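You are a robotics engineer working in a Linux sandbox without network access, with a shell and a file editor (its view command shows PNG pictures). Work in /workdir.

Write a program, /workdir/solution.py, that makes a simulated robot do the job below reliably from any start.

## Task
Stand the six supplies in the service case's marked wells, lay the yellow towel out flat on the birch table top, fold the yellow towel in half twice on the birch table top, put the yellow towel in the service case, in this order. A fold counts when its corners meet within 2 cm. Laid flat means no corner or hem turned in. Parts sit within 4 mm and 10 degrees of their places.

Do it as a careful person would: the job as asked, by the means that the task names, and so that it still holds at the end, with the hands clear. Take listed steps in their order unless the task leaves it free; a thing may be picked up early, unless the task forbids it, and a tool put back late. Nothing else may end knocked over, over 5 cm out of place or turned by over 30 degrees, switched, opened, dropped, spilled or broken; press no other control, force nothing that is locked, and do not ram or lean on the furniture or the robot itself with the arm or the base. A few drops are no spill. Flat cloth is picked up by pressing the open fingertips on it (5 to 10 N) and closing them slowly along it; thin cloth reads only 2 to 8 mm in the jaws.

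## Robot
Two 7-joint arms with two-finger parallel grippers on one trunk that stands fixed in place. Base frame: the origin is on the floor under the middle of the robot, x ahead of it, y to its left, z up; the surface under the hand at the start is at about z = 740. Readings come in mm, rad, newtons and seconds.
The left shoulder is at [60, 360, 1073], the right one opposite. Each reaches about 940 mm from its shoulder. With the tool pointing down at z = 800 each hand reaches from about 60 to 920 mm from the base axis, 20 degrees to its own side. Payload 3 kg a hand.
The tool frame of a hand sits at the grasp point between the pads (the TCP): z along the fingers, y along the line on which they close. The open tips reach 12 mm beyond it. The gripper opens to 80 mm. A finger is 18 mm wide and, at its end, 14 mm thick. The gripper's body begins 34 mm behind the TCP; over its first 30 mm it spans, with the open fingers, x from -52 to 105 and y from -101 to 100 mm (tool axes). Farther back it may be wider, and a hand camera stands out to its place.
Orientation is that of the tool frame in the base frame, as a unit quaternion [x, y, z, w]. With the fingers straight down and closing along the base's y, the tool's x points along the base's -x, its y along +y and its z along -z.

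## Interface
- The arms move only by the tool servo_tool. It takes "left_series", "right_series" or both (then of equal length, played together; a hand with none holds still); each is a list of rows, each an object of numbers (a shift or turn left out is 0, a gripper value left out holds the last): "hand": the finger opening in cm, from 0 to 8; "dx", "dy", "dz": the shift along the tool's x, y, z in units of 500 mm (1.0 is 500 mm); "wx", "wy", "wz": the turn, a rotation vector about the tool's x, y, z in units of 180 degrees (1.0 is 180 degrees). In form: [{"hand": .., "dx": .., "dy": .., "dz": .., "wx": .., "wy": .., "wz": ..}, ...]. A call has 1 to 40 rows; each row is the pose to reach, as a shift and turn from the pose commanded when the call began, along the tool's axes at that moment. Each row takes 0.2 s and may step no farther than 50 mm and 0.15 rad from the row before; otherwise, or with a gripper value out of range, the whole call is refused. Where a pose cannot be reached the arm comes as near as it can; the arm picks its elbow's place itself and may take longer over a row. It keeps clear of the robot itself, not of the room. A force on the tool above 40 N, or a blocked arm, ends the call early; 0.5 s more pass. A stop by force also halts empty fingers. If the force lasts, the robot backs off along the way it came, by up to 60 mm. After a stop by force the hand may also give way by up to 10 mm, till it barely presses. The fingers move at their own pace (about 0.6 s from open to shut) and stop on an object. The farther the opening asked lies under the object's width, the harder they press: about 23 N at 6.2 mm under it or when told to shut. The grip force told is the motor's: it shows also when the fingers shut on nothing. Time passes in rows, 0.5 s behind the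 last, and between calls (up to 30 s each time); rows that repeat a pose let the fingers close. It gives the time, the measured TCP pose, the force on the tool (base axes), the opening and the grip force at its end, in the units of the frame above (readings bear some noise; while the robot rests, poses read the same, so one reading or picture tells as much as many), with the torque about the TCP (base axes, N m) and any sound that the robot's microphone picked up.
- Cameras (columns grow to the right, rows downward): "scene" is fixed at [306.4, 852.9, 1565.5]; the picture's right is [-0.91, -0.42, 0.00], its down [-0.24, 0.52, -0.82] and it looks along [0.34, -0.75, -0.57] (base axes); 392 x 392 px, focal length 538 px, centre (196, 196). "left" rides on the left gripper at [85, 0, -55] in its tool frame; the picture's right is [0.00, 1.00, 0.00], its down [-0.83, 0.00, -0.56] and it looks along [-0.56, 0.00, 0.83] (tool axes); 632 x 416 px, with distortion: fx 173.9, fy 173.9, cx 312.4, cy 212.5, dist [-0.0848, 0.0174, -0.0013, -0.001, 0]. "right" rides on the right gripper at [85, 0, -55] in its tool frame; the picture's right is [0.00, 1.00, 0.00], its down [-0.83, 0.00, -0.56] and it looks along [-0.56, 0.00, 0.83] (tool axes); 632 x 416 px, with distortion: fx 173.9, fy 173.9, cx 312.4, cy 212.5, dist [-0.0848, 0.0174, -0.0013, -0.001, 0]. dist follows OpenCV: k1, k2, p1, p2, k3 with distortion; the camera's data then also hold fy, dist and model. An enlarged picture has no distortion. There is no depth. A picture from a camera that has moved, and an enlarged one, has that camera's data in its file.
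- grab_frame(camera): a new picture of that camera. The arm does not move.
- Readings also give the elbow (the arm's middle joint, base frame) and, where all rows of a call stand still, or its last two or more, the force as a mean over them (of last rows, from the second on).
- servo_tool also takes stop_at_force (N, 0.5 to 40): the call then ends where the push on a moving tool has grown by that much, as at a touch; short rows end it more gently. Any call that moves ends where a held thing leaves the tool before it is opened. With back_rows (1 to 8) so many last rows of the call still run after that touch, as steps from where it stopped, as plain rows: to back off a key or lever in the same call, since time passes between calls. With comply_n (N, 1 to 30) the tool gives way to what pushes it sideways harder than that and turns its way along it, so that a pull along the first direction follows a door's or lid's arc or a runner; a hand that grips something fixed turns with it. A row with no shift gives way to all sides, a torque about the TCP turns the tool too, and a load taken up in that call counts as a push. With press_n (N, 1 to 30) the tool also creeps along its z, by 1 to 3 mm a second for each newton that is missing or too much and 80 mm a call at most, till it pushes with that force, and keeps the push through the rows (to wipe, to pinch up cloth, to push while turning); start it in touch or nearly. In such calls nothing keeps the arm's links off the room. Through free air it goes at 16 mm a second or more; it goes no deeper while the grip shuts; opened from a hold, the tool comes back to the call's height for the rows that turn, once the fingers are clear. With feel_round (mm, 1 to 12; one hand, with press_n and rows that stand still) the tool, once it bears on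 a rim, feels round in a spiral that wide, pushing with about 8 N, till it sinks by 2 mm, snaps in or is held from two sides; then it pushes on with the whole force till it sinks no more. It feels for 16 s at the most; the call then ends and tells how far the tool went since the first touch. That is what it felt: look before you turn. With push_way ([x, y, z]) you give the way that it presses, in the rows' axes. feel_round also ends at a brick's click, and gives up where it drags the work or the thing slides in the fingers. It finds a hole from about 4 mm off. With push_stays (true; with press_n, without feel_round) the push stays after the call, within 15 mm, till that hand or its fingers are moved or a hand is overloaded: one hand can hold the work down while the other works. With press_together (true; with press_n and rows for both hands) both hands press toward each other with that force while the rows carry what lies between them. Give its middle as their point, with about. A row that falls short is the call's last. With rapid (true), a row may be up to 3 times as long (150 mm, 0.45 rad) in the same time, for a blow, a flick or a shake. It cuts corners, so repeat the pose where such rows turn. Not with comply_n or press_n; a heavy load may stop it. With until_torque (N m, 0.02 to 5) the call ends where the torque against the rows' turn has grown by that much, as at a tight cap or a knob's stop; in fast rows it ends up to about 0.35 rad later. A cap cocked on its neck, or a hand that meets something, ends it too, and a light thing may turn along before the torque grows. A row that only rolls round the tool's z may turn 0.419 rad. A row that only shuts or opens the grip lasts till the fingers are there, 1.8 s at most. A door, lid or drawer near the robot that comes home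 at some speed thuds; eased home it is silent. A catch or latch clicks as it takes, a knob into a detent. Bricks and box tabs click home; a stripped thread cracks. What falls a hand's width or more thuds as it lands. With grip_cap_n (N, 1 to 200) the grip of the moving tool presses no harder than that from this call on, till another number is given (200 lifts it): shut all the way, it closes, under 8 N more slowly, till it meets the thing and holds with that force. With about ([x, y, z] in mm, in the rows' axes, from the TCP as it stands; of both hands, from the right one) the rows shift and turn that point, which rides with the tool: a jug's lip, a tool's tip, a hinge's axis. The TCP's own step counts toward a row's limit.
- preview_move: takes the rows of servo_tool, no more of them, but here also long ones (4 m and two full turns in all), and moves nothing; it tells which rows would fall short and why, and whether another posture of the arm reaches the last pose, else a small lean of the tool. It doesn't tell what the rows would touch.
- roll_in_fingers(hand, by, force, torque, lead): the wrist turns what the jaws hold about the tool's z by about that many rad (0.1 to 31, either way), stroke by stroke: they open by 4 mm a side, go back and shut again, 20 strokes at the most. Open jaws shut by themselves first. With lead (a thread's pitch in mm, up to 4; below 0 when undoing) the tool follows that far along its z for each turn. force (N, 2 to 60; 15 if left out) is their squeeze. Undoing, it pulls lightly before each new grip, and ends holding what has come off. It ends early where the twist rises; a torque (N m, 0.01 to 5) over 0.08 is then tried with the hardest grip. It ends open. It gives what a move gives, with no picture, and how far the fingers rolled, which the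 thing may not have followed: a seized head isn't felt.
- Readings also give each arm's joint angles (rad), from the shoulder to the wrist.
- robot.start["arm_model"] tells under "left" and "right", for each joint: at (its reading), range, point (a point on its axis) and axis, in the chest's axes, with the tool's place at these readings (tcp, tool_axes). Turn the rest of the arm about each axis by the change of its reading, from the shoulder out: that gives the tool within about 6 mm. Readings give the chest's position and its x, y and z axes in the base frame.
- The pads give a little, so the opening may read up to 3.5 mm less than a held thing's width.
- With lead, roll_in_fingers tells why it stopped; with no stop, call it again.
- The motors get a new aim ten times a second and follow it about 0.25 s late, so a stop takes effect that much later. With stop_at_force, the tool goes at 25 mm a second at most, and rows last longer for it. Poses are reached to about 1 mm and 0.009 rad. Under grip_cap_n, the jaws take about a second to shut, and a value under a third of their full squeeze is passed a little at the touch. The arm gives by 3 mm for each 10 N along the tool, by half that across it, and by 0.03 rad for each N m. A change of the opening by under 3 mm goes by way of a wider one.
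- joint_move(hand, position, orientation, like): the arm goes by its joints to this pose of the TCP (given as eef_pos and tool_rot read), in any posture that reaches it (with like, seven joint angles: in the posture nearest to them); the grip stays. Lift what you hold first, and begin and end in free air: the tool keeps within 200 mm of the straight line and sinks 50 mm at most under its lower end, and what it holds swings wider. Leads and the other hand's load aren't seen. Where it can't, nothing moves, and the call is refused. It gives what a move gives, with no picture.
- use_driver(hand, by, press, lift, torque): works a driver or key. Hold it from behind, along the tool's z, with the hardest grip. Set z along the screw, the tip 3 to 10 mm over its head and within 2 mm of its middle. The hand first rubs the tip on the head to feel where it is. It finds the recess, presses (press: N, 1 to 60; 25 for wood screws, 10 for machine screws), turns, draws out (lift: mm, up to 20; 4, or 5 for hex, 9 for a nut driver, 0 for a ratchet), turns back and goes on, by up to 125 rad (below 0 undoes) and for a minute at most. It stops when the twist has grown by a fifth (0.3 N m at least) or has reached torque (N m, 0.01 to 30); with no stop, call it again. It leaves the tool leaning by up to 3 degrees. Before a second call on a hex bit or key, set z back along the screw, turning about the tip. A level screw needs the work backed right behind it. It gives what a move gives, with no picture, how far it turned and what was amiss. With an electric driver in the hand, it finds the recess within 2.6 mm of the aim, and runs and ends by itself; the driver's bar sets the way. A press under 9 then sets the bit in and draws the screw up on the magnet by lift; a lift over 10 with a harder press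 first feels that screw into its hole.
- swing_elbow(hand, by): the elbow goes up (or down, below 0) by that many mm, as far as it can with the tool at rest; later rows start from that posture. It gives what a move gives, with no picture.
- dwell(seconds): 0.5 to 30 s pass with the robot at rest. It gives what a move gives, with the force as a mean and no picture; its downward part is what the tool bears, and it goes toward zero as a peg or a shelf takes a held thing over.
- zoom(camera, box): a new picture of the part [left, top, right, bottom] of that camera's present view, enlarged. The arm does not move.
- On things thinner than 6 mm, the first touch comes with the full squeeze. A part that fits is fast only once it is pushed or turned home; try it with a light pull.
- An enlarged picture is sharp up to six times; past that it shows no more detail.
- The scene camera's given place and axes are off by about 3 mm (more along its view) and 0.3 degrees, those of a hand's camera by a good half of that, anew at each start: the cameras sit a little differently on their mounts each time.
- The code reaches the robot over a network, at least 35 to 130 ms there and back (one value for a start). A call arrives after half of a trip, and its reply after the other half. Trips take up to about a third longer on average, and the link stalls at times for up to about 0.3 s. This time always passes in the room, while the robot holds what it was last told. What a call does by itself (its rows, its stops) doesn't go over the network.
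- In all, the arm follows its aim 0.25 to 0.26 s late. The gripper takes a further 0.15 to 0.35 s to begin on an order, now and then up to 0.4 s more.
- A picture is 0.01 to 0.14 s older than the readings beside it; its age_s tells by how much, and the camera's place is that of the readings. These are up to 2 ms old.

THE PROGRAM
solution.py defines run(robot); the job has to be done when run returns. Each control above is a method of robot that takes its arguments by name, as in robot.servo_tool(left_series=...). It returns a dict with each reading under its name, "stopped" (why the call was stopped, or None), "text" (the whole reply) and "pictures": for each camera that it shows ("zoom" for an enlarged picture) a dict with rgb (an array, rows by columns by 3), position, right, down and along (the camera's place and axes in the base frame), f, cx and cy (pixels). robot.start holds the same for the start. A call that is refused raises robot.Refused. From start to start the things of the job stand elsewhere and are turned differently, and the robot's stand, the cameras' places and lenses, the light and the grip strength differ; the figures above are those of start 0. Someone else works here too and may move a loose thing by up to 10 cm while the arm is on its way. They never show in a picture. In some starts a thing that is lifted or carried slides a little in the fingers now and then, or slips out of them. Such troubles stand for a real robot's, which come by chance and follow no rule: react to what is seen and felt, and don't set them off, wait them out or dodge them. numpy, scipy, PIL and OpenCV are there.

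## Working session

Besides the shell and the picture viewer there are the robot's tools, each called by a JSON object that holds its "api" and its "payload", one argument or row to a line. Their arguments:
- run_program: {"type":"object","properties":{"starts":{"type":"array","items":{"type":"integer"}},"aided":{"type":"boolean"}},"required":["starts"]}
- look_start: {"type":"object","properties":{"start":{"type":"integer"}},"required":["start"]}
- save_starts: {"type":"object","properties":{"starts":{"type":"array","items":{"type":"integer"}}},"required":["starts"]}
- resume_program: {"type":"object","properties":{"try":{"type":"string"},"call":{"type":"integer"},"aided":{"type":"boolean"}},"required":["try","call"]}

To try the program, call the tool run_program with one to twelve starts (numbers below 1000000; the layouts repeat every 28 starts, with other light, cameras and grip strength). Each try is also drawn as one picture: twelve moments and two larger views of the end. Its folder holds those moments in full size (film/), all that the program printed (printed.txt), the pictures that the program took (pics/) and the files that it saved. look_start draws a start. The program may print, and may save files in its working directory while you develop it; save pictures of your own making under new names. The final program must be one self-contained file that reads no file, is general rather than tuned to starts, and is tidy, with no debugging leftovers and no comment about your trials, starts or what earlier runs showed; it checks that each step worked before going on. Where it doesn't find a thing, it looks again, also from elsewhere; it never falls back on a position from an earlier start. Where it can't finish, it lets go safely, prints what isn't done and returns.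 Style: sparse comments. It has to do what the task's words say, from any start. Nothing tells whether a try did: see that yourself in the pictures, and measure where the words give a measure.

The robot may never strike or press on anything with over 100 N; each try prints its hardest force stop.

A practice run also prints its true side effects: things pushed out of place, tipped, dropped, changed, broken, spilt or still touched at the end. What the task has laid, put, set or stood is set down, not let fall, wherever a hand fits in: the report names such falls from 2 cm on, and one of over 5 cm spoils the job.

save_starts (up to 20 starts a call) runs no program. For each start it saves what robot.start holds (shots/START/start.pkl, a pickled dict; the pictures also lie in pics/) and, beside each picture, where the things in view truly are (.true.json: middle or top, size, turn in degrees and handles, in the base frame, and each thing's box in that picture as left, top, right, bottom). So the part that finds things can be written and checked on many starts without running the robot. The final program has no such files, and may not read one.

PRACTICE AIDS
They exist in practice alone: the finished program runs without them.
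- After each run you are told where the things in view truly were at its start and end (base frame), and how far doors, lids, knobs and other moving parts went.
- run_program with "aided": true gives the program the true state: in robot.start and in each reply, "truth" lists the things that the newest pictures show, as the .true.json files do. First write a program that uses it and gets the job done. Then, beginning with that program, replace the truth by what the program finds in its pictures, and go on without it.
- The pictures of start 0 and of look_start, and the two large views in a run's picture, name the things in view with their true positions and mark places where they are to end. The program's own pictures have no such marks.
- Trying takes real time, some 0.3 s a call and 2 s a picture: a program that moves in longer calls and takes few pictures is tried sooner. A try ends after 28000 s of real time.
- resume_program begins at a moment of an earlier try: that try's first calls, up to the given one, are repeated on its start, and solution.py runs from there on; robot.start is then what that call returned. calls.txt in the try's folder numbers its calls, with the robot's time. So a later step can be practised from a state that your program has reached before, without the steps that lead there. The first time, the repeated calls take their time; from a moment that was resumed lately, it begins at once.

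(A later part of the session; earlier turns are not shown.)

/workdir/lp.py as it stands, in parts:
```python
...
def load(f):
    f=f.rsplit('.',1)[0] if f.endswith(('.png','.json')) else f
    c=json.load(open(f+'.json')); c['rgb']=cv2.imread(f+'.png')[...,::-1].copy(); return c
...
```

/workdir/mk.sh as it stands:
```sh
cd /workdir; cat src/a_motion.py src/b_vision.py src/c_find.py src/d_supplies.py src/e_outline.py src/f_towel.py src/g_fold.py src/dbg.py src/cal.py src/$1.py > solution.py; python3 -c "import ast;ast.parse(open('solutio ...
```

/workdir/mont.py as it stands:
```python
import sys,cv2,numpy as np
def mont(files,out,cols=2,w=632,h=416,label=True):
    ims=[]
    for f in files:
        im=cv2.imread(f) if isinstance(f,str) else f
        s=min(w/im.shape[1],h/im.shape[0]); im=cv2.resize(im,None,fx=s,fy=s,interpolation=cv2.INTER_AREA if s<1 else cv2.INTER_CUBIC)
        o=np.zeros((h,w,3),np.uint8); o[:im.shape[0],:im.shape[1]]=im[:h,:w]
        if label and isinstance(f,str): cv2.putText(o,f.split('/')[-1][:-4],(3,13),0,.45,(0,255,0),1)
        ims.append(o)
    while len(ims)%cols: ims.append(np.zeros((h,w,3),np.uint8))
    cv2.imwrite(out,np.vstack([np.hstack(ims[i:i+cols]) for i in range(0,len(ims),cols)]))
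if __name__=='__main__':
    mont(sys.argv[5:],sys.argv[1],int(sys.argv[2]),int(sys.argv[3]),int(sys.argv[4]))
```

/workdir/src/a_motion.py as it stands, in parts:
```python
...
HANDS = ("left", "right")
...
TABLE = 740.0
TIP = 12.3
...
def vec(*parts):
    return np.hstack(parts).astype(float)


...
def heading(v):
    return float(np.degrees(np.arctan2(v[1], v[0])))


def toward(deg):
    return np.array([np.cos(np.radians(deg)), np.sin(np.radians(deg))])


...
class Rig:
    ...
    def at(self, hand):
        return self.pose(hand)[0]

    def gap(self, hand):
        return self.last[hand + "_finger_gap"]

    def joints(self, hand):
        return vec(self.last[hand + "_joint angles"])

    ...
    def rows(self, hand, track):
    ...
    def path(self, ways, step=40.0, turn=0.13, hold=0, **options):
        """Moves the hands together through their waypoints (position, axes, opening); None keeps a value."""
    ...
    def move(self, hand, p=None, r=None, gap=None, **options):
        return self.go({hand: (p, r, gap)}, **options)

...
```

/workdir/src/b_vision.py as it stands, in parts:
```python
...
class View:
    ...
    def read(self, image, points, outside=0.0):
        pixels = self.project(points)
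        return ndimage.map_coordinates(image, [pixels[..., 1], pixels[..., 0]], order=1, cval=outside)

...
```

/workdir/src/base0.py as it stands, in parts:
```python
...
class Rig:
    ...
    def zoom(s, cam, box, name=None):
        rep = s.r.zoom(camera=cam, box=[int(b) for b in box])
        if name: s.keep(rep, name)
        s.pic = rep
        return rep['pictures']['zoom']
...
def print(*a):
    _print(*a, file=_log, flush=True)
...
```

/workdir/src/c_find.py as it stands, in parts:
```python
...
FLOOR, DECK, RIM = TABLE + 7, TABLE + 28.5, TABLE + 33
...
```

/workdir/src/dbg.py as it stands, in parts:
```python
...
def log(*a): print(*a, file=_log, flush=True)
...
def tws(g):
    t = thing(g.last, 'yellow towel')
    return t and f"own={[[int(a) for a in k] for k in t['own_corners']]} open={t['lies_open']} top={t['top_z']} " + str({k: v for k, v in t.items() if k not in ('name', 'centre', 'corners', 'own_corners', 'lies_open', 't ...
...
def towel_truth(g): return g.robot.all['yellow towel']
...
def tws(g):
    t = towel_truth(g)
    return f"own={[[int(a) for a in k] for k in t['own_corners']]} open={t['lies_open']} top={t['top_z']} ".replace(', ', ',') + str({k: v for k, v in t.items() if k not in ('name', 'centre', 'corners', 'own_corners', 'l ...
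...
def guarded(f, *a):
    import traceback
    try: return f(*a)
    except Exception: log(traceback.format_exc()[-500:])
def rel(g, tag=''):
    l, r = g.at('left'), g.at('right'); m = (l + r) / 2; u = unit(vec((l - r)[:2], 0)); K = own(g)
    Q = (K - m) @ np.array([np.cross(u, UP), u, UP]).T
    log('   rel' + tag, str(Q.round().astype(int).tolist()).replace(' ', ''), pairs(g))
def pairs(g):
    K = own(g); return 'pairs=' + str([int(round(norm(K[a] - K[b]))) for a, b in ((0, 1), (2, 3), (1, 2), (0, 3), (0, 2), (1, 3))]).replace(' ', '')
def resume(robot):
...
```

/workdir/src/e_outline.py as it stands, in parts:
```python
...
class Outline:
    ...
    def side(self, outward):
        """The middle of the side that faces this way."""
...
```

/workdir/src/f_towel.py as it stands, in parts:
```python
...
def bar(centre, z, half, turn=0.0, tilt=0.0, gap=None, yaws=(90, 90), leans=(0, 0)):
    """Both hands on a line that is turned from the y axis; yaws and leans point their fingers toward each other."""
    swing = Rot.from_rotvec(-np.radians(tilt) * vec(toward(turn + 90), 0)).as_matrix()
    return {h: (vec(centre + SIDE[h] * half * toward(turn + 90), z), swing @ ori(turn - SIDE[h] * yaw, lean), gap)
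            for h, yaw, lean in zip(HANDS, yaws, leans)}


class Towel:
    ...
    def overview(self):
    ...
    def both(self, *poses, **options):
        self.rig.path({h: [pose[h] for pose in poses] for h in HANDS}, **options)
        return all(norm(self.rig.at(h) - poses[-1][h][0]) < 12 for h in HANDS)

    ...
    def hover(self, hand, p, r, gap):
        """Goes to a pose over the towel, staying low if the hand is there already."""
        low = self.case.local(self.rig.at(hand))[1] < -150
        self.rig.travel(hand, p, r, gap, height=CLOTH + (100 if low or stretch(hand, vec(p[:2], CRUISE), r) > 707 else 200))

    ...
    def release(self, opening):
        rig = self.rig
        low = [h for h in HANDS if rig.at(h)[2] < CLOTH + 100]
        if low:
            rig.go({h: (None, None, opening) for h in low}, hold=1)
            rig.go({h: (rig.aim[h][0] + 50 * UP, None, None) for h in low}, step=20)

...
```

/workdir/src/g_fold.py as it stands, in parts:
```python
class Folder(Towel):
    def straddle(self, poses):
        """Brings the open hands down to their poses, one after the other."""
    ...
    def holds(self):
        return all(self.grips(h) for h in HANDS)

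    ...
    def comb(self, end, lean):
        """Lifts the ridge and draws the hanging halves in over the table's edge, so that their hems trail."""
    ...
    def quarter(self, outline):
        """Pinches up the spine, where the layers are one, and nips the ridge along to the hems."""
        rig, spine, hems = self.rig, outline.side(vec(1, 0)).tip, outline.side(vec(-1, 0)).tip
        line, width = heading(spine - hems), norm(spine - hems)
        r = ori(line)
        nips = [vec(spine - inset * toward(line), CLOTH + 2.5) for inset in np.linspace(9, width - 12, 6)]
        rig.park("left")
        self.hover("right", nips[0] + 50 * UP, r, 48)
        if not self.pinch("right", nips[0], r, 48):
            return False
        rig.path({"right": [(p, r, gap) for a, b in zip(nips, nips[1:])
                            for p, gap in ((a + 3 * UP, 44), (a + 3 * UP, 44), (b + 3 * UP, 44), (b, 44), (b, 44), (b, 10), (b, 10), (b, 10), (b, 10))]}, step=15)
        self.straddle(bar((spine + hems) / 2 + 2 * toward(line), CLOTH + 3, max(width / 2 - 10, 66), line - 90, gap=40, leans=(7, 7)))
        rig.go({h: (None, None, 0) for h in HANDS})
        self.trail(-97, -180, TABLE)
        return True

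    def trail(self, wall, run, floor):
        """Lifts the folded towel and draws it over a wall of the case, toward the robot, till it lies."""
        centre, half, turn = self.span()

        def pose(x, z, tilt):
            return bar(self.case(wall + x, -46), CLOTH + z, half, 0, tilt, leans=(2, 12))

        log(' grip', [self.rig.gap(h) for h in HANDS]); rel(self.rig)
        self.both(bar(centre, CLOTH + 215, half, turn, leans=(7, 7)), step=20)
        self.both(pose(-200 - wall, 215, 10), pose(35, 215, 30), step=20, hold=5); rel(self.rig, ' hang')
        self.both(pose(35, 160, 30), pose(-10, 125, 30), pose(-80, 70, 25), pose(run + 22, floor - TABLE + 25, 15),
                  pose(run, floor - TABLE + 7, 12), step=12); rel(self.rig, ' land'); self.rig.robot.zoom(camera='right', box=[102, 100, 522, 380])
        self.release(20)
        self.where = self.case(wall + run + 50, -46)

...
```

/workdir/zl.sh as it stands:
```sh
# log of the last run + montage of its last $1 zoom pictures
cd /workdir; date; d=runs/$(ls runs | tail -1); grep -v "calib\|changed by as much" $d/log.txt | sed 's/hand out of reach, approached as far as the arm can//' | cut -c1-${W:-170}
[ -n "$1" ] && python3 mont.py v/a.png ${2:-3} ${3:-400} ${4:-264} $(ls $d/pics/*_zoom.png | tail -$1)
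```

View /workdir/v/a.png

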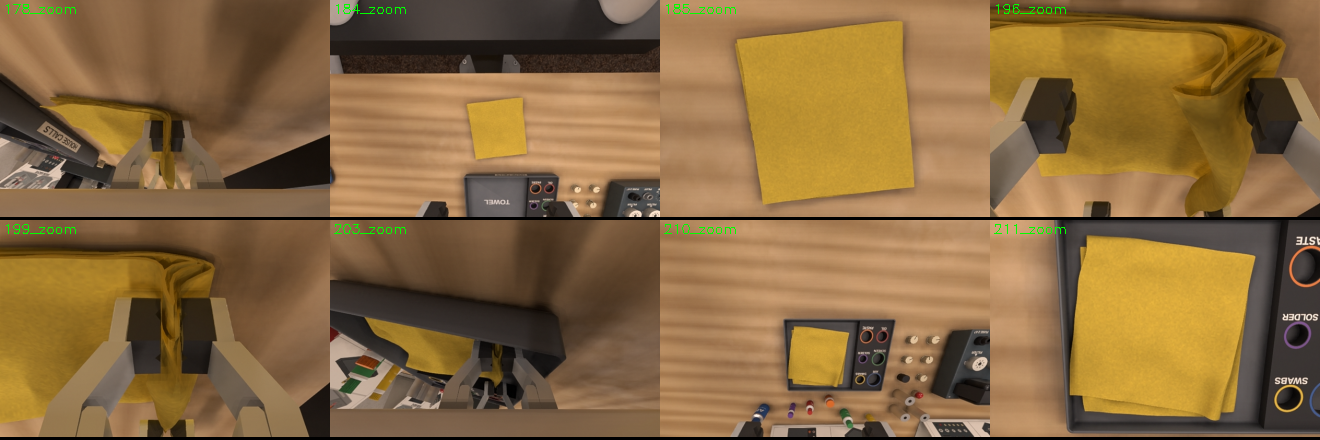

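```bash
cd /workdir && cat > src/e16.py <<'EOF'
def run(robot):
    robot, g, e, case = resume(robot)
    T = Folder(g, e, case)
    def z(): robot.zoom(camera='right', box=[222, 205, 402, 325])
    def go():
        T.where = vec(towel_truth(g)['centre'][:2])
        o = T.overview(); log(pairs(g))
        spine = o.side(vec(-1, 0))
        def roll(inset, z, tilt, gap):
            inset, z = vec(inset, z) + gap / 2 * toward(tilt) + TIP * toward(tilt + 90)
            return bar(spine.tip + inset * spine.inward, TABLE + z, 66, heading(spine.inward), tilt, gap, leans=(7, 7))
        T.straddle(roll(-6, 3.8, 8, 80)); z(); log(robot.n)
        T.both(roll(5, 3.8, 8, 80), roll(9, 14, 10, 70), roll(14, 25, 15, 70), step=4); z()
        T.both(roll(22, 34, 20, 60), roll(30, 38, 20, 50), step=4); z(); log(tws(g))
        T.both(*[roll(34, 38, 20, gap) for gap in range(40, -1, -5)], step=4, hold=3); z()
        log(' grip', [g.gap(h) for h in HANDS]); rel(g); log(tws(g))
        T.both(roll(46, 42, 0, 0), step=4)
        for h in HANDS[::-1]:
            g.path({h: [roll(48 - gap / 2, zz, 0, gap)[h] for zz, gap in [(42, 24)] * 3 + [(22, 24)] + [(22, 4)] * 3]}, step=4)
            g.move(h, gap=0)
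            z(); log(' grip', [g.gap(h) for h in HANDS])
        T.trail(100, -162, FLOOR)
        o = T.overview(); log(pairs(g))
    guarded(go)
EOF
sh mk.sh e16
```

```text
(no output)
```

{"api": "resume_program", "payload": {
  "try": "067_start4",
  "call": 148,
  "aided": true
}}

```text
start 4: the program ran to its end; ended at 405 s after 41 calls; force stops 0; side effects: none; picture: runs/068_start4/film.png
truly, at the start (base frame, mm): air duster can middle [796.0, -143.0, 789.0], turned 12.0 degrees; screen cleaner bottle middle [811.0, 134.0, 781.0], turned -53.0 degrees; foam swab tube middle [826.0, 222.0, 782.0], turned -25.0 degrees; thermal paste jar middle [760.0, 75.0, 763.0], turned -78.0 degrees; fan oil bottle middle [777.0, 15.0, 773.0], turned 127.0 degrees; solder coil tube middle [784.0, -43.0, 776.0], turned 68.0 degrees; yellow towel middle [615.0, -237.0, 760.0], its own corners [[726.0, -203.0, 745.0], [685.0, -253.0, 741.0], [579.0, -325.0, 741.0], [537.0, -125.0, 759.0]], 25% lying open; birch table top top [661.0, 15.0, 740.0], turned 90.0 degrees; service case top [621.0, 47.0, 747.0], turned 90.0 degrees; service case middle [621.0, 90.0, 756.0], turned -90.0 degrees; tube shield middle [739.0, 305.0, 771.0], turned -90.0 degrees; fuse cap middle [683.0, 305.0, 753.0], turned -90.0 degrees; amplifier knob middle [627.0, 305.0, 749.0], turned -110.0 degrees; amplifier knob middle [571.0, 305.0, 749.0], turned -65.0 degrees; tube shield middle [795.0, 305.0, 771.0], turned -90.0 degrees; amplifier knob middle [627.0, 365.0, 749.0], turned -30.0 degrees
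truly, at the end (base frame, mm): air duster can middle [796.0, -143.0, 789.0], turned 12.0 degrees; screen cleaner bottle middle [811.0, 134.0, 781.0], turned -53.0 degrees; foam swab tube middle [826.0, 222.0, 782.0], turned -25.0 degrees; thermal paste jar middle [760.0, 75.0, 763.0], turned -78.0 degrees; fan oil bottle middle [777.0, 15.0, 773.0], turned 127.0 degrees; solder coil tube middle [784.0, -43.0, 776.0], turned 68.0 degrees; yellow towel middle [394.0, 46.0, 744.0], its own corners [[486.0, -9.0, 744.0], [486.0, -7.0, 745.0], [471.0, -20.0, 756.0], [478.0, -10.0, 741.0]], 27% lying open; birch table top top [661.0, 15.0, 740.0], turned 90.0 degrees; service case top [621.0, 47.0, 747.0], turned 90.0 degrees; service case middle [621.0, 90.0, 756.0], turned -90.0 degrees; tube amplifier chassis middle [641.0, 565.0, 799.0], turned -90.0 degrees; amplifier knob middle [571.0, 365.0, 749.0], turned -130.0 degrees; amplifier knob middle [571.0, 305.0, 749.0], turned -65.0 degrees; amplifier knob middle [627.0, 365.0, 749.0], turned -30.0 degrees; preamp tube middle [649.0, 777.0, 782.0], turned -10.0 degrees; amplifier knob middle [627.0, 305.0, 749.0], turned -110.0 degrees
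```

```bash
cd /workdir && sh zl.sh 9 3 390 260
```

```text
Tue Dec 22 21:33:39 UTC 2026
view[7] t=344.3 area=0.262 own=[[472,-19,744],[472,-17,745],[473,-18,755],[464,-19,741]] open=0.26 top=755.0 
pairs=[2,17,10,9,11,9]
   [15] left : row 2 (row 2: the arm would meet the other arm; short by 15.0 mm and 0.0 rad)
16
   [17] stopped in row 4 (left hand): the arm was blocked (arm near the other arm); the commanded pose is now the measured one
   [19] stopped in row 3 (left hand): the arm was blocked (arm near the other arm); the commanded pose is now the measured one
own=[[472,-19,744],[472,-17,745],[473,-18,755],[464,-19,741]] open=0.26 top=761.0 
   [21] stopped in row 2 (left hand): the arm was blocked (arm near the other arm); the commanded pose is now the measured one
 grip [39.6, 39.6]
   rel [[123,-73,-32],[124,-70,-30],[125,-71,-20],[115,-73,-34]] pairs=[3,18,11,9,12,10]
own=[[472,-19,744],[473,-16,745],[474,-17,756],[464,-19,741]] open=0.25 top=770.0 
   [23] stopped in row 7 (left hand): the arm was blocked (arm near the other arm); the commanded pose is now the measured one
 grip [0.0, 0.0]
 grip [0.0, 0.0]
 grip [0.0, 0.0]
   rel [[126,-65,-30],[126,-63,-29],[110,-75,-18],[118,-65,-33]] pairs=[2,19,23,9,22,9]
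   rel hang [[-270,-51,-224],[-270,-49,-223],[-285,-62,-212],[-278,-52,-227]] pairs=[2,19,23,9,22,9]
   rel land [[-73,-53,-24],[-73,-51,-22],[-88,-63,-12],[-81,-54,-26]] pairs=[2,19,23,9,22,9]
view[41] t=404.6 area=0.264 own=[[486,-9,744],[486,-7,745],[471,-20,756],[478,-10,741]] open=0.27 top=762.0 
pairs=[2,19,23,9,22,9]
```

View /workdir/v/a.png

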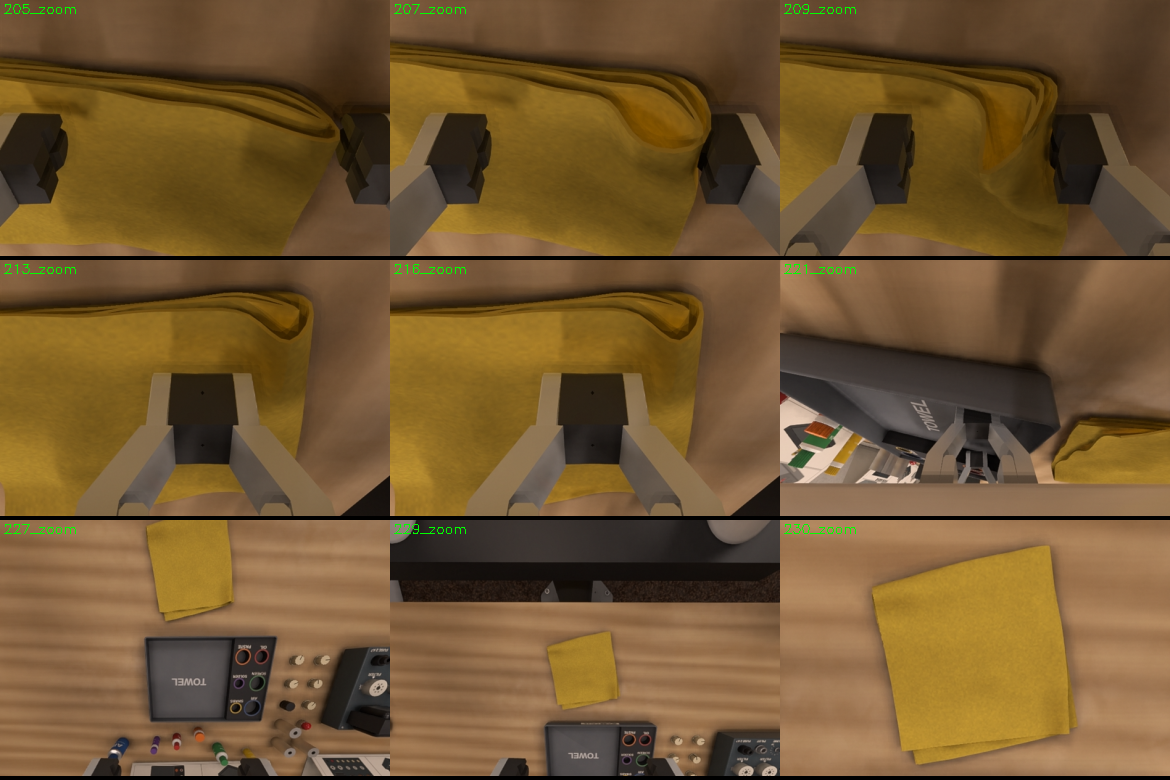

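```bash
cd /workdir && python3 - <<'EOF'
s=open('src/e16.py').read()
s=s.replace("leans=(7, 7)","leans=(9, 13)")
s=s.replace("        T.straddle(roll(-6, 3.8, 8, 80)); z(); log(robot.n)\n","""        T.straddle(roll(-6, 4.5, 8, 80)); z(); log(robot.n)
        for x in (330, 450, 560, 740):
            row = []
            for y in (-106, 44, 194):
                for turn in (-10, 10):
                    P = [bar(vec(x, y), 800, half, turn, 15, leans=(9, 13)) for half in range(90, 30, -4)]
                    t = robot.preview_move(**{h + '_series': g.rows(h, [p[h] for p in P]) for h in HANDS})['text']
                    import re; m = re.search(r'row (\\d+)', t); row.append(m and 94 - 4 * int(m.group(1)))
            log(x, row)
""").replace("roll(5, 3.8","roll(5, 4.5")
open('src/e16.py','w').write(s)
s=open('src/g_fold.py').read()
s=s.replace("leans=(2, 12)","leans=(9, 13)").replace("half, turn, leans=(7, 7)","half, turn, leans=(9, 13)")
open('src/g_fold.py','w').write(s)
EOF
sh mk.sh e16
```

```text
(no output)
```

{"api": "resume_program", "payload": {
  "try": "067_start4",
  "call": 148,
  "aided": true
}}

```text
start 4: the program ran to its end; ended at 414 s after 66 calls; force stops 0; side effects: none; picture: runs/069_start4/film.png
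truly, at the start (base frame, mm): air duster can middle [796.0, -143.0, 789.0], turned 12.0 degrees; screen cleaner bottle middle [811.0, 134.0, 781.0], turned -53.0 degrees; foam swab tube middle [826.0, 222.0, 782.0], turned -25.0 degrees; thermal paste jar middle [760.0, 75.0, 763.0], turned -78.0 degrees; fan oil bottle middle [777.0, 15.0, 773.0], turned 127.0 degrees; solder coil tube middle [784.0, -43.0, 776.0], turned 68.0 degrees; yellow towel middle [615.0, -237.0, 760.0], its own corners [[726.0, -203.0, 745.0], [685.0, -253.0, 741.0], [579.0, -325.0, 741.0], [537.0, -125.0, 759.0]], 25% lying open; birch table top top [661.0, 15.0, 740.0], turned 90.0 degrees; service case top [621.0, 47.0, 747.0], turned 90.0 degrees; service case middle [621.0, 90.0, 756.0], turned -90.0 degrees; tube shield middle [739.0, 305.0, 771.0], turned -90.0 degrees; fuse cap middle [683.0, 305.0, 753.0], turned -90.0 degrees; amplifier knob middle [627.0, 305.0, 749.0], turned -110.0 degrees; amplifier knob middle [571.0, 305.0, 749.0], turned -65.0 degrees; tube shield middle [795.0, 305.0, 771.0], turned -90.0 degrees; amplifier knob middle [627.0, 365.0, 749.0], turned -30.0 degrees
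truly, at the end (base frame, mm): air duster can middle [796.0, -143.0, 789.0], turned 12.0 degrees; screen cleaner bottle middle [811.0, 134.0, 781.0], turned -53.0 degrees; foam swab tube middle [826.0, 222.0, 782.0], turned -25.0 degrees; thermal paste jar middle [760.0, 75.0, 763.0], turned -78.0 degrees; fan oil bottle middle [777.0, 15.0, 773.0], turned 127.0 degrees; solder coil tube middle [784.0, -43.0, 776.0], turned 68.0 degrees; yellow towel middle [393.0, 47.0, 744.0], its own corners [[482.0, -11.0, 744.0], [482.0, -8.0, 745.0], [479.0, -13.0, 757.0], [474.0, -12.0, 741.0]], 27% lying open; birch table top top [661.0, 15.0, 740.0], turned 90.0 degrees; service case top [621.0, 47.0, 747.0], turned 90.0 degrees; service case middle [621.0, 90.0, 756.0], turned -90.0 degrees; tube amplifier chassis middle [641.0, 565.0, 799.0], turned -90.0 degrees; amplifier knob middle [571.0, 365.0, 749.0], turned -130.0 degrees; amplifier knob middle [627.0, 365.0, 749.0], turned -30.0 degrees; amplifier knob middle [571.0, 305.0, 749.0], turned -65.0 degrees; preamp tube middle [649.0, 777.0, 782.0], turned -10.0 degrees; amplifier knob middle [627.0, 305.0, 749.0], turned -110.0 degrees
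```

```bash
cd /workdir && sh zl.sh 9 3 390 260
```

```text
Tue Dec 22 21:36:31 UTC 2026
view[7] t=344.3 area=0.262 own=[[472,-19,744],[472,-17,745],[473,-18,755],[464,-19,741]] open=0.26 top=755.0 
pairs=[2,17,10,9,11,9]
   [12] left : row 14 (row 14: the arm would meet the other arm; short by 14.0 mm and 0.052 rad)
   REFUSED joint_move it found no way there; nothing moved
   [13] left : row 1 (row 1: the arm would meet the other arm; short by 34.0 mm and 0.017 rad)
   [14] left : row 1 (row 1: the arm would meet the other arm; short by 39.0 mm and 0.017 rad)
   [15] left : row 1 (row 1: the arm would meet the other arm; short by 20.0 mm and 0.0 rad)
16
330 [90, 90, 90, 90, 90, 90]
450 [90, 90, 90, 62, None, 90]
560 [90, 90, None, None, None, None]
740 [None, None, None, None, 38, None]
   [41] left : row 1 (row 1: the arm would meet the other arm; short by 3.0 mm and 0.0 rad)
   [43] stopped in row 8 (left hand): the arm was blocked (arm near the other arm); the commanded pose is now the measured one
own=[[472,-19,744],[472,-17,745],[473,-18,755],[464,-19,741]] open=0.26 top=760.0 
   [45] stopped in row 2 (left hand): the arm was blocked (arm near the other arm); the commanded pose is now the measured one
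 grip [39.8, 40.7]
   rel [[124,-84,-106],[124,-82,-105],[125,-83,-95],[116,-83,-109]] pairs=[2,17,10,9,11,9]
own=[[472,-19,744],[472,-17,745],[473,-18,755],[464,-19,741]] open=0.26 top=767.0 
 grip [0.0, 0.0]
 grip [0.0, 0.0]
 grip [0.0, 0.0]
   rel [[121,-67,-30],[121,-64,-29],[118,-69,-17],[113,-68,-33]] pairs=[3,17,13,9,13,10]
   rel hang [[-274,-53,-225],[-274,-50,-224],[-277,-55,-212],[-282,-54,-228]] pairs=[3,17,13,9,13,10]
   rel land [[-77,-54,-24],[-77,-51,-23],[-80,-56,-11],[-85,-55,-27]] pairs=[3,17,13,9,13,10]
view[65] t=413.5 area=0.263 own=[[482,-11,744],[482,-8,745],[479,-13,757],[474,-12,741]] open=0.27 top=758.0 
pairs=[3,17,13,9,13,10]
```

View /workdir/v/a.png

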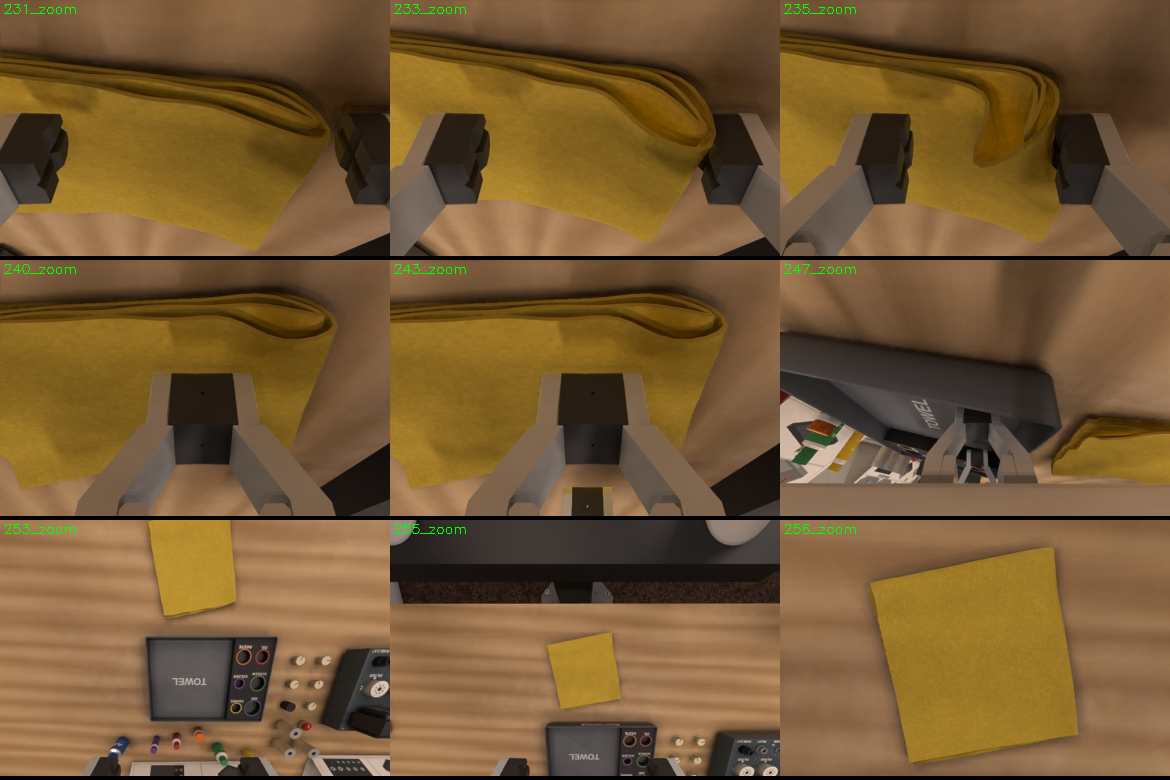

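```bash
cd /workdir && ls runs/069_start4/film | head -30; ls runs/069_start4/pics | tail -32 | tr '\n' ' '; sed -n 158,166p runs/069_start4/calls.txt | cut -c1-200; python3 mont.py v/a.png 3 420 420 $(ls runs/069_start4/film/* | sed -n '3p;4p;6p')
```

```text
00_341s.png
01_341s.png
02_342s.png
03_342s.png
04_360s.png
05_360s.png
06_380s.png
07_380s.png
08_400s.png
09_400s.png
10_414s.png
11_414s.png
187_zoom.json 187_zoom.png 188_left.json 188_left.png 189_right.json 189_right.png 190_scene.json 190_scene.png 193_zoom.json 193_zoom.png 194_zoom.json 194_zoom.png 204_zoom.json 204_zoom.png 231_zoom.json 231_zoom.png 233_zoom.json 233_zoom.png 235_zoom.json 235_zoom.png 240_zoom.json 240_zoom.png 243_zoom.json 243_zoom.png 247_zoom.json 247_zoom.png 253_zoom.json 253_zoom.png 255_zoom.json 255_zoom.png 256_zoom.json 256_zoom.png 158 350.7 s servo_tool
159 351.9 s servo_tool
160 355.3 s servo_tool
161 356.2 s servo_tool
162 357.0 s servo_tool
163 357.8 s servo_tool
164 357.9 s zoom
165 358.0 s preview_move
166 358.0 s preview_move
```

View /workdir/v/a.png

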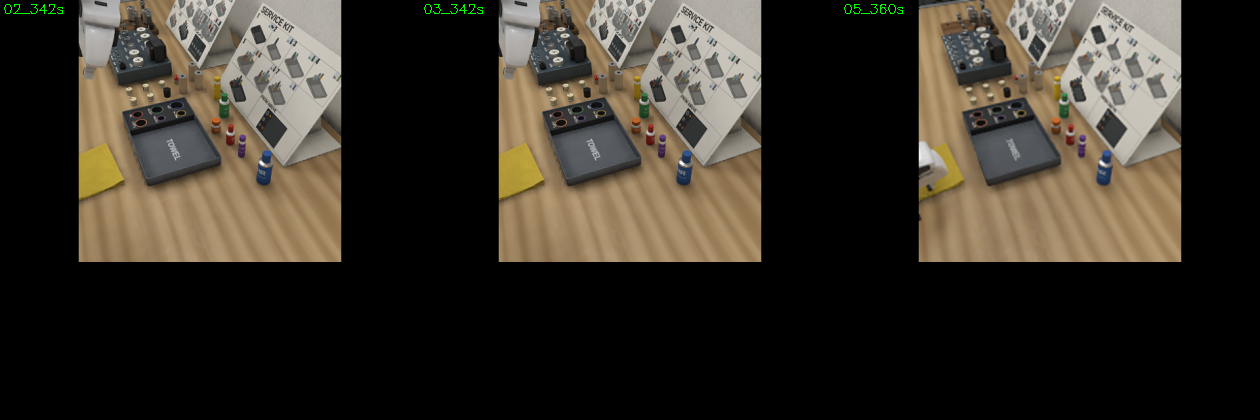

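```bash
cd /workdir && python3 - <<'EOF'
import pickle
s=pickle.load(open('shots/4/start.pkl','rb')); print(s['arm_model']['left']); print(s['arm_model']['right']['joints'][:2] if 'joints' in s['arm_model']['right'] else '')
EOF
cat > src/e17.py <<'EOF'
def run(robot):
    robot, g, e, case = resume(robot)
    T = Folder(g, e, case)
    def J(tag): log(tag, *[(g.at(h).round(), g.joints(h).round(2), g.last[h + '_elbow']) for h in HANDS])
    def go():
        J('start')
        T.where = vec(towel_truth(g)['centre'][:2])
        o = T.overview(); J('over')
        spine = o.side(vec(-1, 0)); log(spine)
        def roll(inset, z, tilt, gap, half=66):
            inset, z = vec(inset, z) + gap / 2 * toward(tilt) + TIP * toward(tilt + 90)
            return bar(spine.tip + inset * spine.inward, TABLE + z, half, heading(spine.inward), tilt, gap, leans=(9, 13))
        P = roll(-6, 60, 8, 80, 130)
        for h in HANDS[::-1]: T.hover(h, *P[h])
        J('hover')
        T.both(roll(-6, 60, 8, 80, 40), step=4); J('in')
    guarded(go)
EOF
sh mk.sh e17
```

```text
{'at': [0.22026, 0.26791, 0.08727, 1.93784, -0.02862, 0.93672, 0.32184], 'range': [[-2.86234, 2.86234], [-1.72788, 1.72788], [-2.86234, 2.86234], [0.10472, 3.03687], [-2.86234, 2.86234], [-0.57596, 3.12414], [-3.64774, 2.07694]], 'point': [[60.0, 360.0, 0.0], [60.0, 360.0, 0.0], [141.6, 341.7, 304.7], [217.4, 317.4, 283.0], [558.1, 206.5, 122.0], [558.1, 206.5, 122.0], [641.6, 178.7, 15.0]], 'axis': [[0.0, 0.0, -1.0], [0.2185, 0.9758, 0.0], [-0.2584, 0.0579, -0.9643], [0.2996, 0.9538, -0.0231], [-0.7645, 0.2545, 0.5923], [0.3159, 0.9488, 0.0001], [-0.0001, 0.0, 1.0]], 'slides': [False, False, False, False, False, False, False], 'tcp': [641.6, 178.7, -85.0], 'tool_axes': [[-1.0, -0.0004, -0.0001], [-0.0004, 1.0, 0.0],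 [0.0001, 0.0, -1.0]]}
```

{"api": "resume_program", "payload": {
  "try": "067_start4",
  "call": 148,
  "aided": true
}}

```text
start 4: the program ran to its end; ended at 363 s after 12 calls; force stops 0; side effects: none; picture: runs/070_start4/film.png
truly, at the start (base frame, mm): air duster can middle [796.0, -143.0, 789.0], turned 12.0 degrees; screen cleaner bottle middle [811.0, 134.0, 781.0], turned -53.0 degrees; foam swab tube middle [826.0, 222.0, 782.0], turned -25.0 degrees; thermal paste jar middle [760.0, 75.0, 763.0], turned -78.0 degrees; fan oil bottle middle [777.0, 15.0, 773.0], turned 127.0 degrees; solder coil tube middle [784.0, -43.0, 776.0], turned 68.0 degrees; yellow towel middle [615.0, -237.0, 760.0], its own corners [[726.0, -203.0, 745.0], [685.0, -253.0, 741.0], [579.0, -325.0, 741.0], [537.0, -125.0, 759.0]], 25% lying open; birch table top top [661.0, 15.0, 740.0], turned 90.0 degrees; service case top [621.0, 47.0, 747.0], turned 90.0 degrees; service case middle [621.0, 90.0, 756.0], turned -90.0 degrees; tube shield middle [739.0, 305.0, 771.0], turned -90.0 degrees; fuse cap middle [683.0, 305.0, 753.0], turned -90.0 degrees; amplifier knob middle [627.0, 305.0, 749.0], turned -110.0 degrees; amplifier knob middle [571.0, 305.0, 749.0], turned -65.0 degrees; tube shield middle [795.0, 305.0, 771.0], turned -90.0 degrees; amplifier knob middle [627.0, 365.0, 749.0], turned -30.0 degrees
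truly, at the end (base frame, mm): air duster can middle [796.0, -143.0, 789.0], turned 12.0 degrees; screen cleaner bottle middle [811.0, 134.0, 781.0], turned -53.0 degrees; foam swab tube middle [826.0, 222.0, 782.0], turned -25.0 degrees; thermal paste jar middle [760.0, 75.0, 763.0], turned -78.0 degrees; fan oil bottle middle [777.0, 15.0, 773.0], turned 127.0 degrees; solder coil tube middle [784.0, -43.0, 776.0], turned 68.0 degrees; yellow towel middle [388.0, 46.0, 744.0], its own corners [[472.0, -19.0, 744.0], [472.0, -17.0, 745.0], [473.0, -18.0, 755.0], [464.0, -19.0, 741.0]], 26% lying open; birch table top top [661.0, 15.0, 740.0], turned 90.0 degrees; service case top [621.0, 47.0, 747.0], turned 90.0 degrees; service case middle [621.0, 90.0, 756.0], turned -90.0 degrees; amplifier knob middle [571.0, 305.0, 749.0], turned -65.0 degrees; amplifier knob middle [571.0, 365.0, 749.0], turned -130.0 degrees; amplifier knob middle [627.0, 305.0, 749.0], turned -110.0 degrees; amplifier knob middle [627.0, 365.0, 749.0], turned -30.0 degrees; fuse cap middle [683.0, 305.0, 753.0], turned -90.0 degrees; amplifier knob middle [683.0, 365.0, 749.0], turned -80.0 degrees
```

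```bash
cd /workdir && W=300 sh zl.sh | sed 's/array//g; s/  */ /g'
```

```text
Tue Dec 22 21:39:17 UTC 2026
start (([ 400., 560., 1040.]), ([-1.2 , -0.54, 0.65, 2.58, 0.36, 1.03, -0.83]), [68.1, 242.7, 1378.6]) (([ 455., 44., 1060.]), ([ 0.73, 0.22, -0.01, 1.78, 0.23, 1.41, 0.65]), [170.0, -263.1, 1363.7])
view[7] t=344.3 area=0.262 own=[[472,-19,744],[472,-17,745],[473,-18,755],[464,-19,741]] open=0.26 top=755.0 
over (([ 400., 560., 1040.]), ([-1.2 , -0.54, 0.65, 2.58, 0.36, 1.03, -0.83]), [68.1, 242.7, 1378.6]) (([ 449., 46., 1059.]), ([ 0.74, 0.21, -0.01, 1.8 , 0.23, 1.4 , 0.66]), [168.2, -263.2, 1365.0])
Hold(tip=([307.3629458 , 39.83232802]), inward=([0.99494445, 0.10042678]), worth=np.float64(160.8760563516611))
hover (([327., 172., 819.]), ([-0.26, 0.22, 1.13, 2.89, 1.29, -0.22, -1.95]), [179.8, 317.2, 1375.4]) (([353., -85., 818.]), ([ 1.41, 0.23, -0.46, 2.66, 1.5 , 0.14, -2.19]), [118.3, -224.1, 1367.9])
 [12] stopped in row 21 (left hand): the arm was blocked (arm near the other arm); the commanded pose is now the measured one
in (([335., 96., 819.]), ([ 0.81, 0.15, 0.12, 2.84, 0.7 , -0.09, -1.25]), [142.5, 259.5, 1372.0]) (([344., -10., 817.]), ([ 0.62, 0.27, 0.31, 2.69, 0.32, -0.07, -1.11]), [178.8, -247.7, 1354.8])
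```

```bash
cd /workdir && python3 - <<'EOF'
s=open('src/g_fold.py').read()
s=s.replace("        self.trail(-97, -180, TABLE)\n","        self.comb(170, 7)\n        self.release(24)\n")
open('src/g_fold.py','w').write(s)
EOF
cat > src/e16.py <<'EOF'
def run(robot):
    robot, g, e, case = resume(robot)
    T = Folder(g, e, case)
    def z(): robot.zoom(camera='right', box=[222, 205, 402, 325])
    def go():
        T.where = vec(towel_truth(g)['centre'][:2])
        o = T.overview(); log(pairs(g))
        spine = o.side(vec(1, 0))
        def roll(inset, z, tilt, gap):
            inset, z = vec(inset, z) + gap / 2 * toward(tilt) + TIP * toward(tilt + 90)
            return bar(spine.tip + inset * spine.inward, TABLE + z, 66, heading(-spine.inward), -tilt, gap, leans=(9, 13))
        T.straddle(roll(-6, 4.5, 8, 80)); z(); log(robot.n)
        T.both(roll(5, 4.5, 8, 80), roll(9, 14, 10, 80), roll(14, 25, 15, 80), step=4); z()
        T.both(roll(22, 34, 20, 80), roll(30, 38, 20, 80), step=4); z(); log(tws(g))
        T.both(*[roll(34, 38, 20, gap) for gap in range(75, -1, -5)], step=4, hold=3); z()
        log(' grip', [g.gap(h) for h in HANDS]); rel(g); log(tws(g))
        T.both(roll(46, 42, 0, 0), step=4)
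        for h in HANDS[::-1]:
            g.path({h: [roll(48 - gap / 2, zz, 0, gap)[h] for zz, gap in [(42, 24)] * 3 + [(22, 24)] + [(22, 4)] * 3]}, step=4)
            g.move(h, gap=0)
            z(); log(' grip', [g.gap(h) for h in HANDS])
        if T.holds():
            T.trail(100, -162, FLOOR)
            o = T.overview(); log(pairs(g))
    guarded(go)
EOF
sh mk.sh e16
```

```text
(no output)
```

{"api": "resume_program", "payload": {
  "try": "062_start4",
  "call": 146,
  "aided": true
}}

```text
start 4: the program ran to its end; ended at 414 s after 39 calls; force stops 0; side effects: none; picture: runs/071_start4/film.png
truly, at the start (base frame, mm): air duster can middle [796.0, -143.0, 789.0], turned 12.0 degrees; screen cleaner bottle middle [811.0, 134.0, 781.0], turned -53.0 degrees; foam swab tube middle [826.0, 222.0, 782.0], turned -25.0 degrees; thermal paste jar middle [760.0, 75.0, 763.0], turned -78.0 degrees; fan oil bottle middle [777.0, 15.0, 773.0], turned 127.0 degrees; solder coil tube middle [784.0, -43.0, 776.0], turned 68.0 degrees; yellow towel middle [615.0, -237.0, 760.0], its own corners [[726.0, -203.0, 745.0], [685.0, -253.0, 741.0], [579.0, -325.0, 741.0], [537.0, -125.0, 759.0]], 25% lying open; birch table top top [661.0, 15.0, 740.0], turned 90.0 degrees; service case top [621.0, 47.0, 747.0], turned 90.0 degrees; service case middle [621.0, 90.0, 756.0], turned -90.0 degrees; tube shield middle [739.0, 305.0, 771.0], turned -90.0 degrees; fuse cap middle [683.0, 305.0, 753.0], turned -90.0 degrees; amplifier knob middle [627.0, 305.0, 749.0], turned -110.0 degrees; amplifier knob middle [571.0, 305.0, 749.0], turned -65.0 degrees; tube shield middle [795.0, 305.0, 771.0], turned -90.0 degrees; amplifier knob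 middle [627.0, 365.0, 749.0], turned -30.0 degrees
truly, at the end (base frame, mm): air duster can middle [796.0, -143.0, 789.0], turned 12.0 degrees; screen cleaner bottle middle [811.0, 134.0, 781.0], turned -53.0 degrees; foam swab tube middle [826.0, 222.0, 782.0], turned -25.0 degrees; thermal paste jar middle [743.0, 80.0, 766.0], turned -80.0 degrees; fan oil bottle middle [749.0, 15.0, 766.0], turned 115.0 degrees; solder coil tube middle [784.0, -43.0, 776.0], turned 68.0 degrees; yellow towel middle [624.0, 52.0, 751.0], its own corners [[712.0, -10.0, 751.0], [712.0, -7.0, 752.0], [711.0, -10.0, 762.0], [705.0, -5.0, 749.0]], 26% lying open; birch table top top [661.0, 15.0, 740.0], turned 90.0 degrees; service case top [621.0, 47.0, 747.0], turned 90.0 degrees; service case middle [621.0, 90.0, 756.0], turned -90.0 degrees; tube amplifier chassis middle [641.0, 565.0, 799.0], turned -90.0 degrees; amplifier knob middle [571.0, 365.0, 749.0], turned -130.0 degrees; service kit leaflet middle [959.0, 90.0, 873.0], turned -89.0 degrees; amplifier knob middle [627.0, 365.0, 749.0], turned -30.0 degrees; tube shield middle [739.0, 305.0, 771.0], turned -90.0 degrees; preamp tube middle [649.0, 777.0, 782.0], turned -10.0 degrees
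```

```bash
cd /workdir && sh zl.sh; d=runs/$(ls runs | tail -1); python3 mont.py v/a.png 3 390 260 $(ls $d/pics/*_zoom.png | sed -n '4,9p')
```

```text
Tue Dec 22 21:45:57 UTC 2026
view[7] t=342.4 area=0.258 own=[[303,-76,746],[306,-74,745],[309,-79,741],[307,-73,755]] open=0.26 top=755.0 
pairs=[4,15,7,10,8,10]
16
own=[[303,-76,746],[306,-74,744],[309,-79,741],[306,-73,754]] open=0.22 top=782.0 
 grip [2.7, 3.1]
   rel [[-132,-75,-44],[-129,-73,-46],[-127,-78,-49],[-129,-72,-36]] pairs=[4,14,6,9,8,10]
own=[[303,-76,746],[306,-74,744],[308,-79,741],[306,-73,754]] open=0.21 top=781.0 
 grip [2.5, 5.2]
 grip [6.0, 5.2]
 grip [6.0, 5.2]
   rel [[-114,-75,-29],[-111,-74,-31],[-108,-78,-34],[-111,-72,-21]] pairs=[4,15,6,9,8,10]
   rel hang [[8,-52,-170],[10,-50,-165],[32,-55,-159],[-4,-48,-165]] pairs=[6,37,23,14,27,14]
   rel land [[152,-54,-19],[153,-51,-18],[151,-55,-9],[146,-50,-21]] pairs=[3,14,10,8,10,8]
view[39] t=413.8 area=0.270 own=[[712,-10,751],[712,-7,752],[711,-10,762],[705,-5,749]] open=0.26 top=764.0 
pairs=[3,15,10,9,11,8]
```

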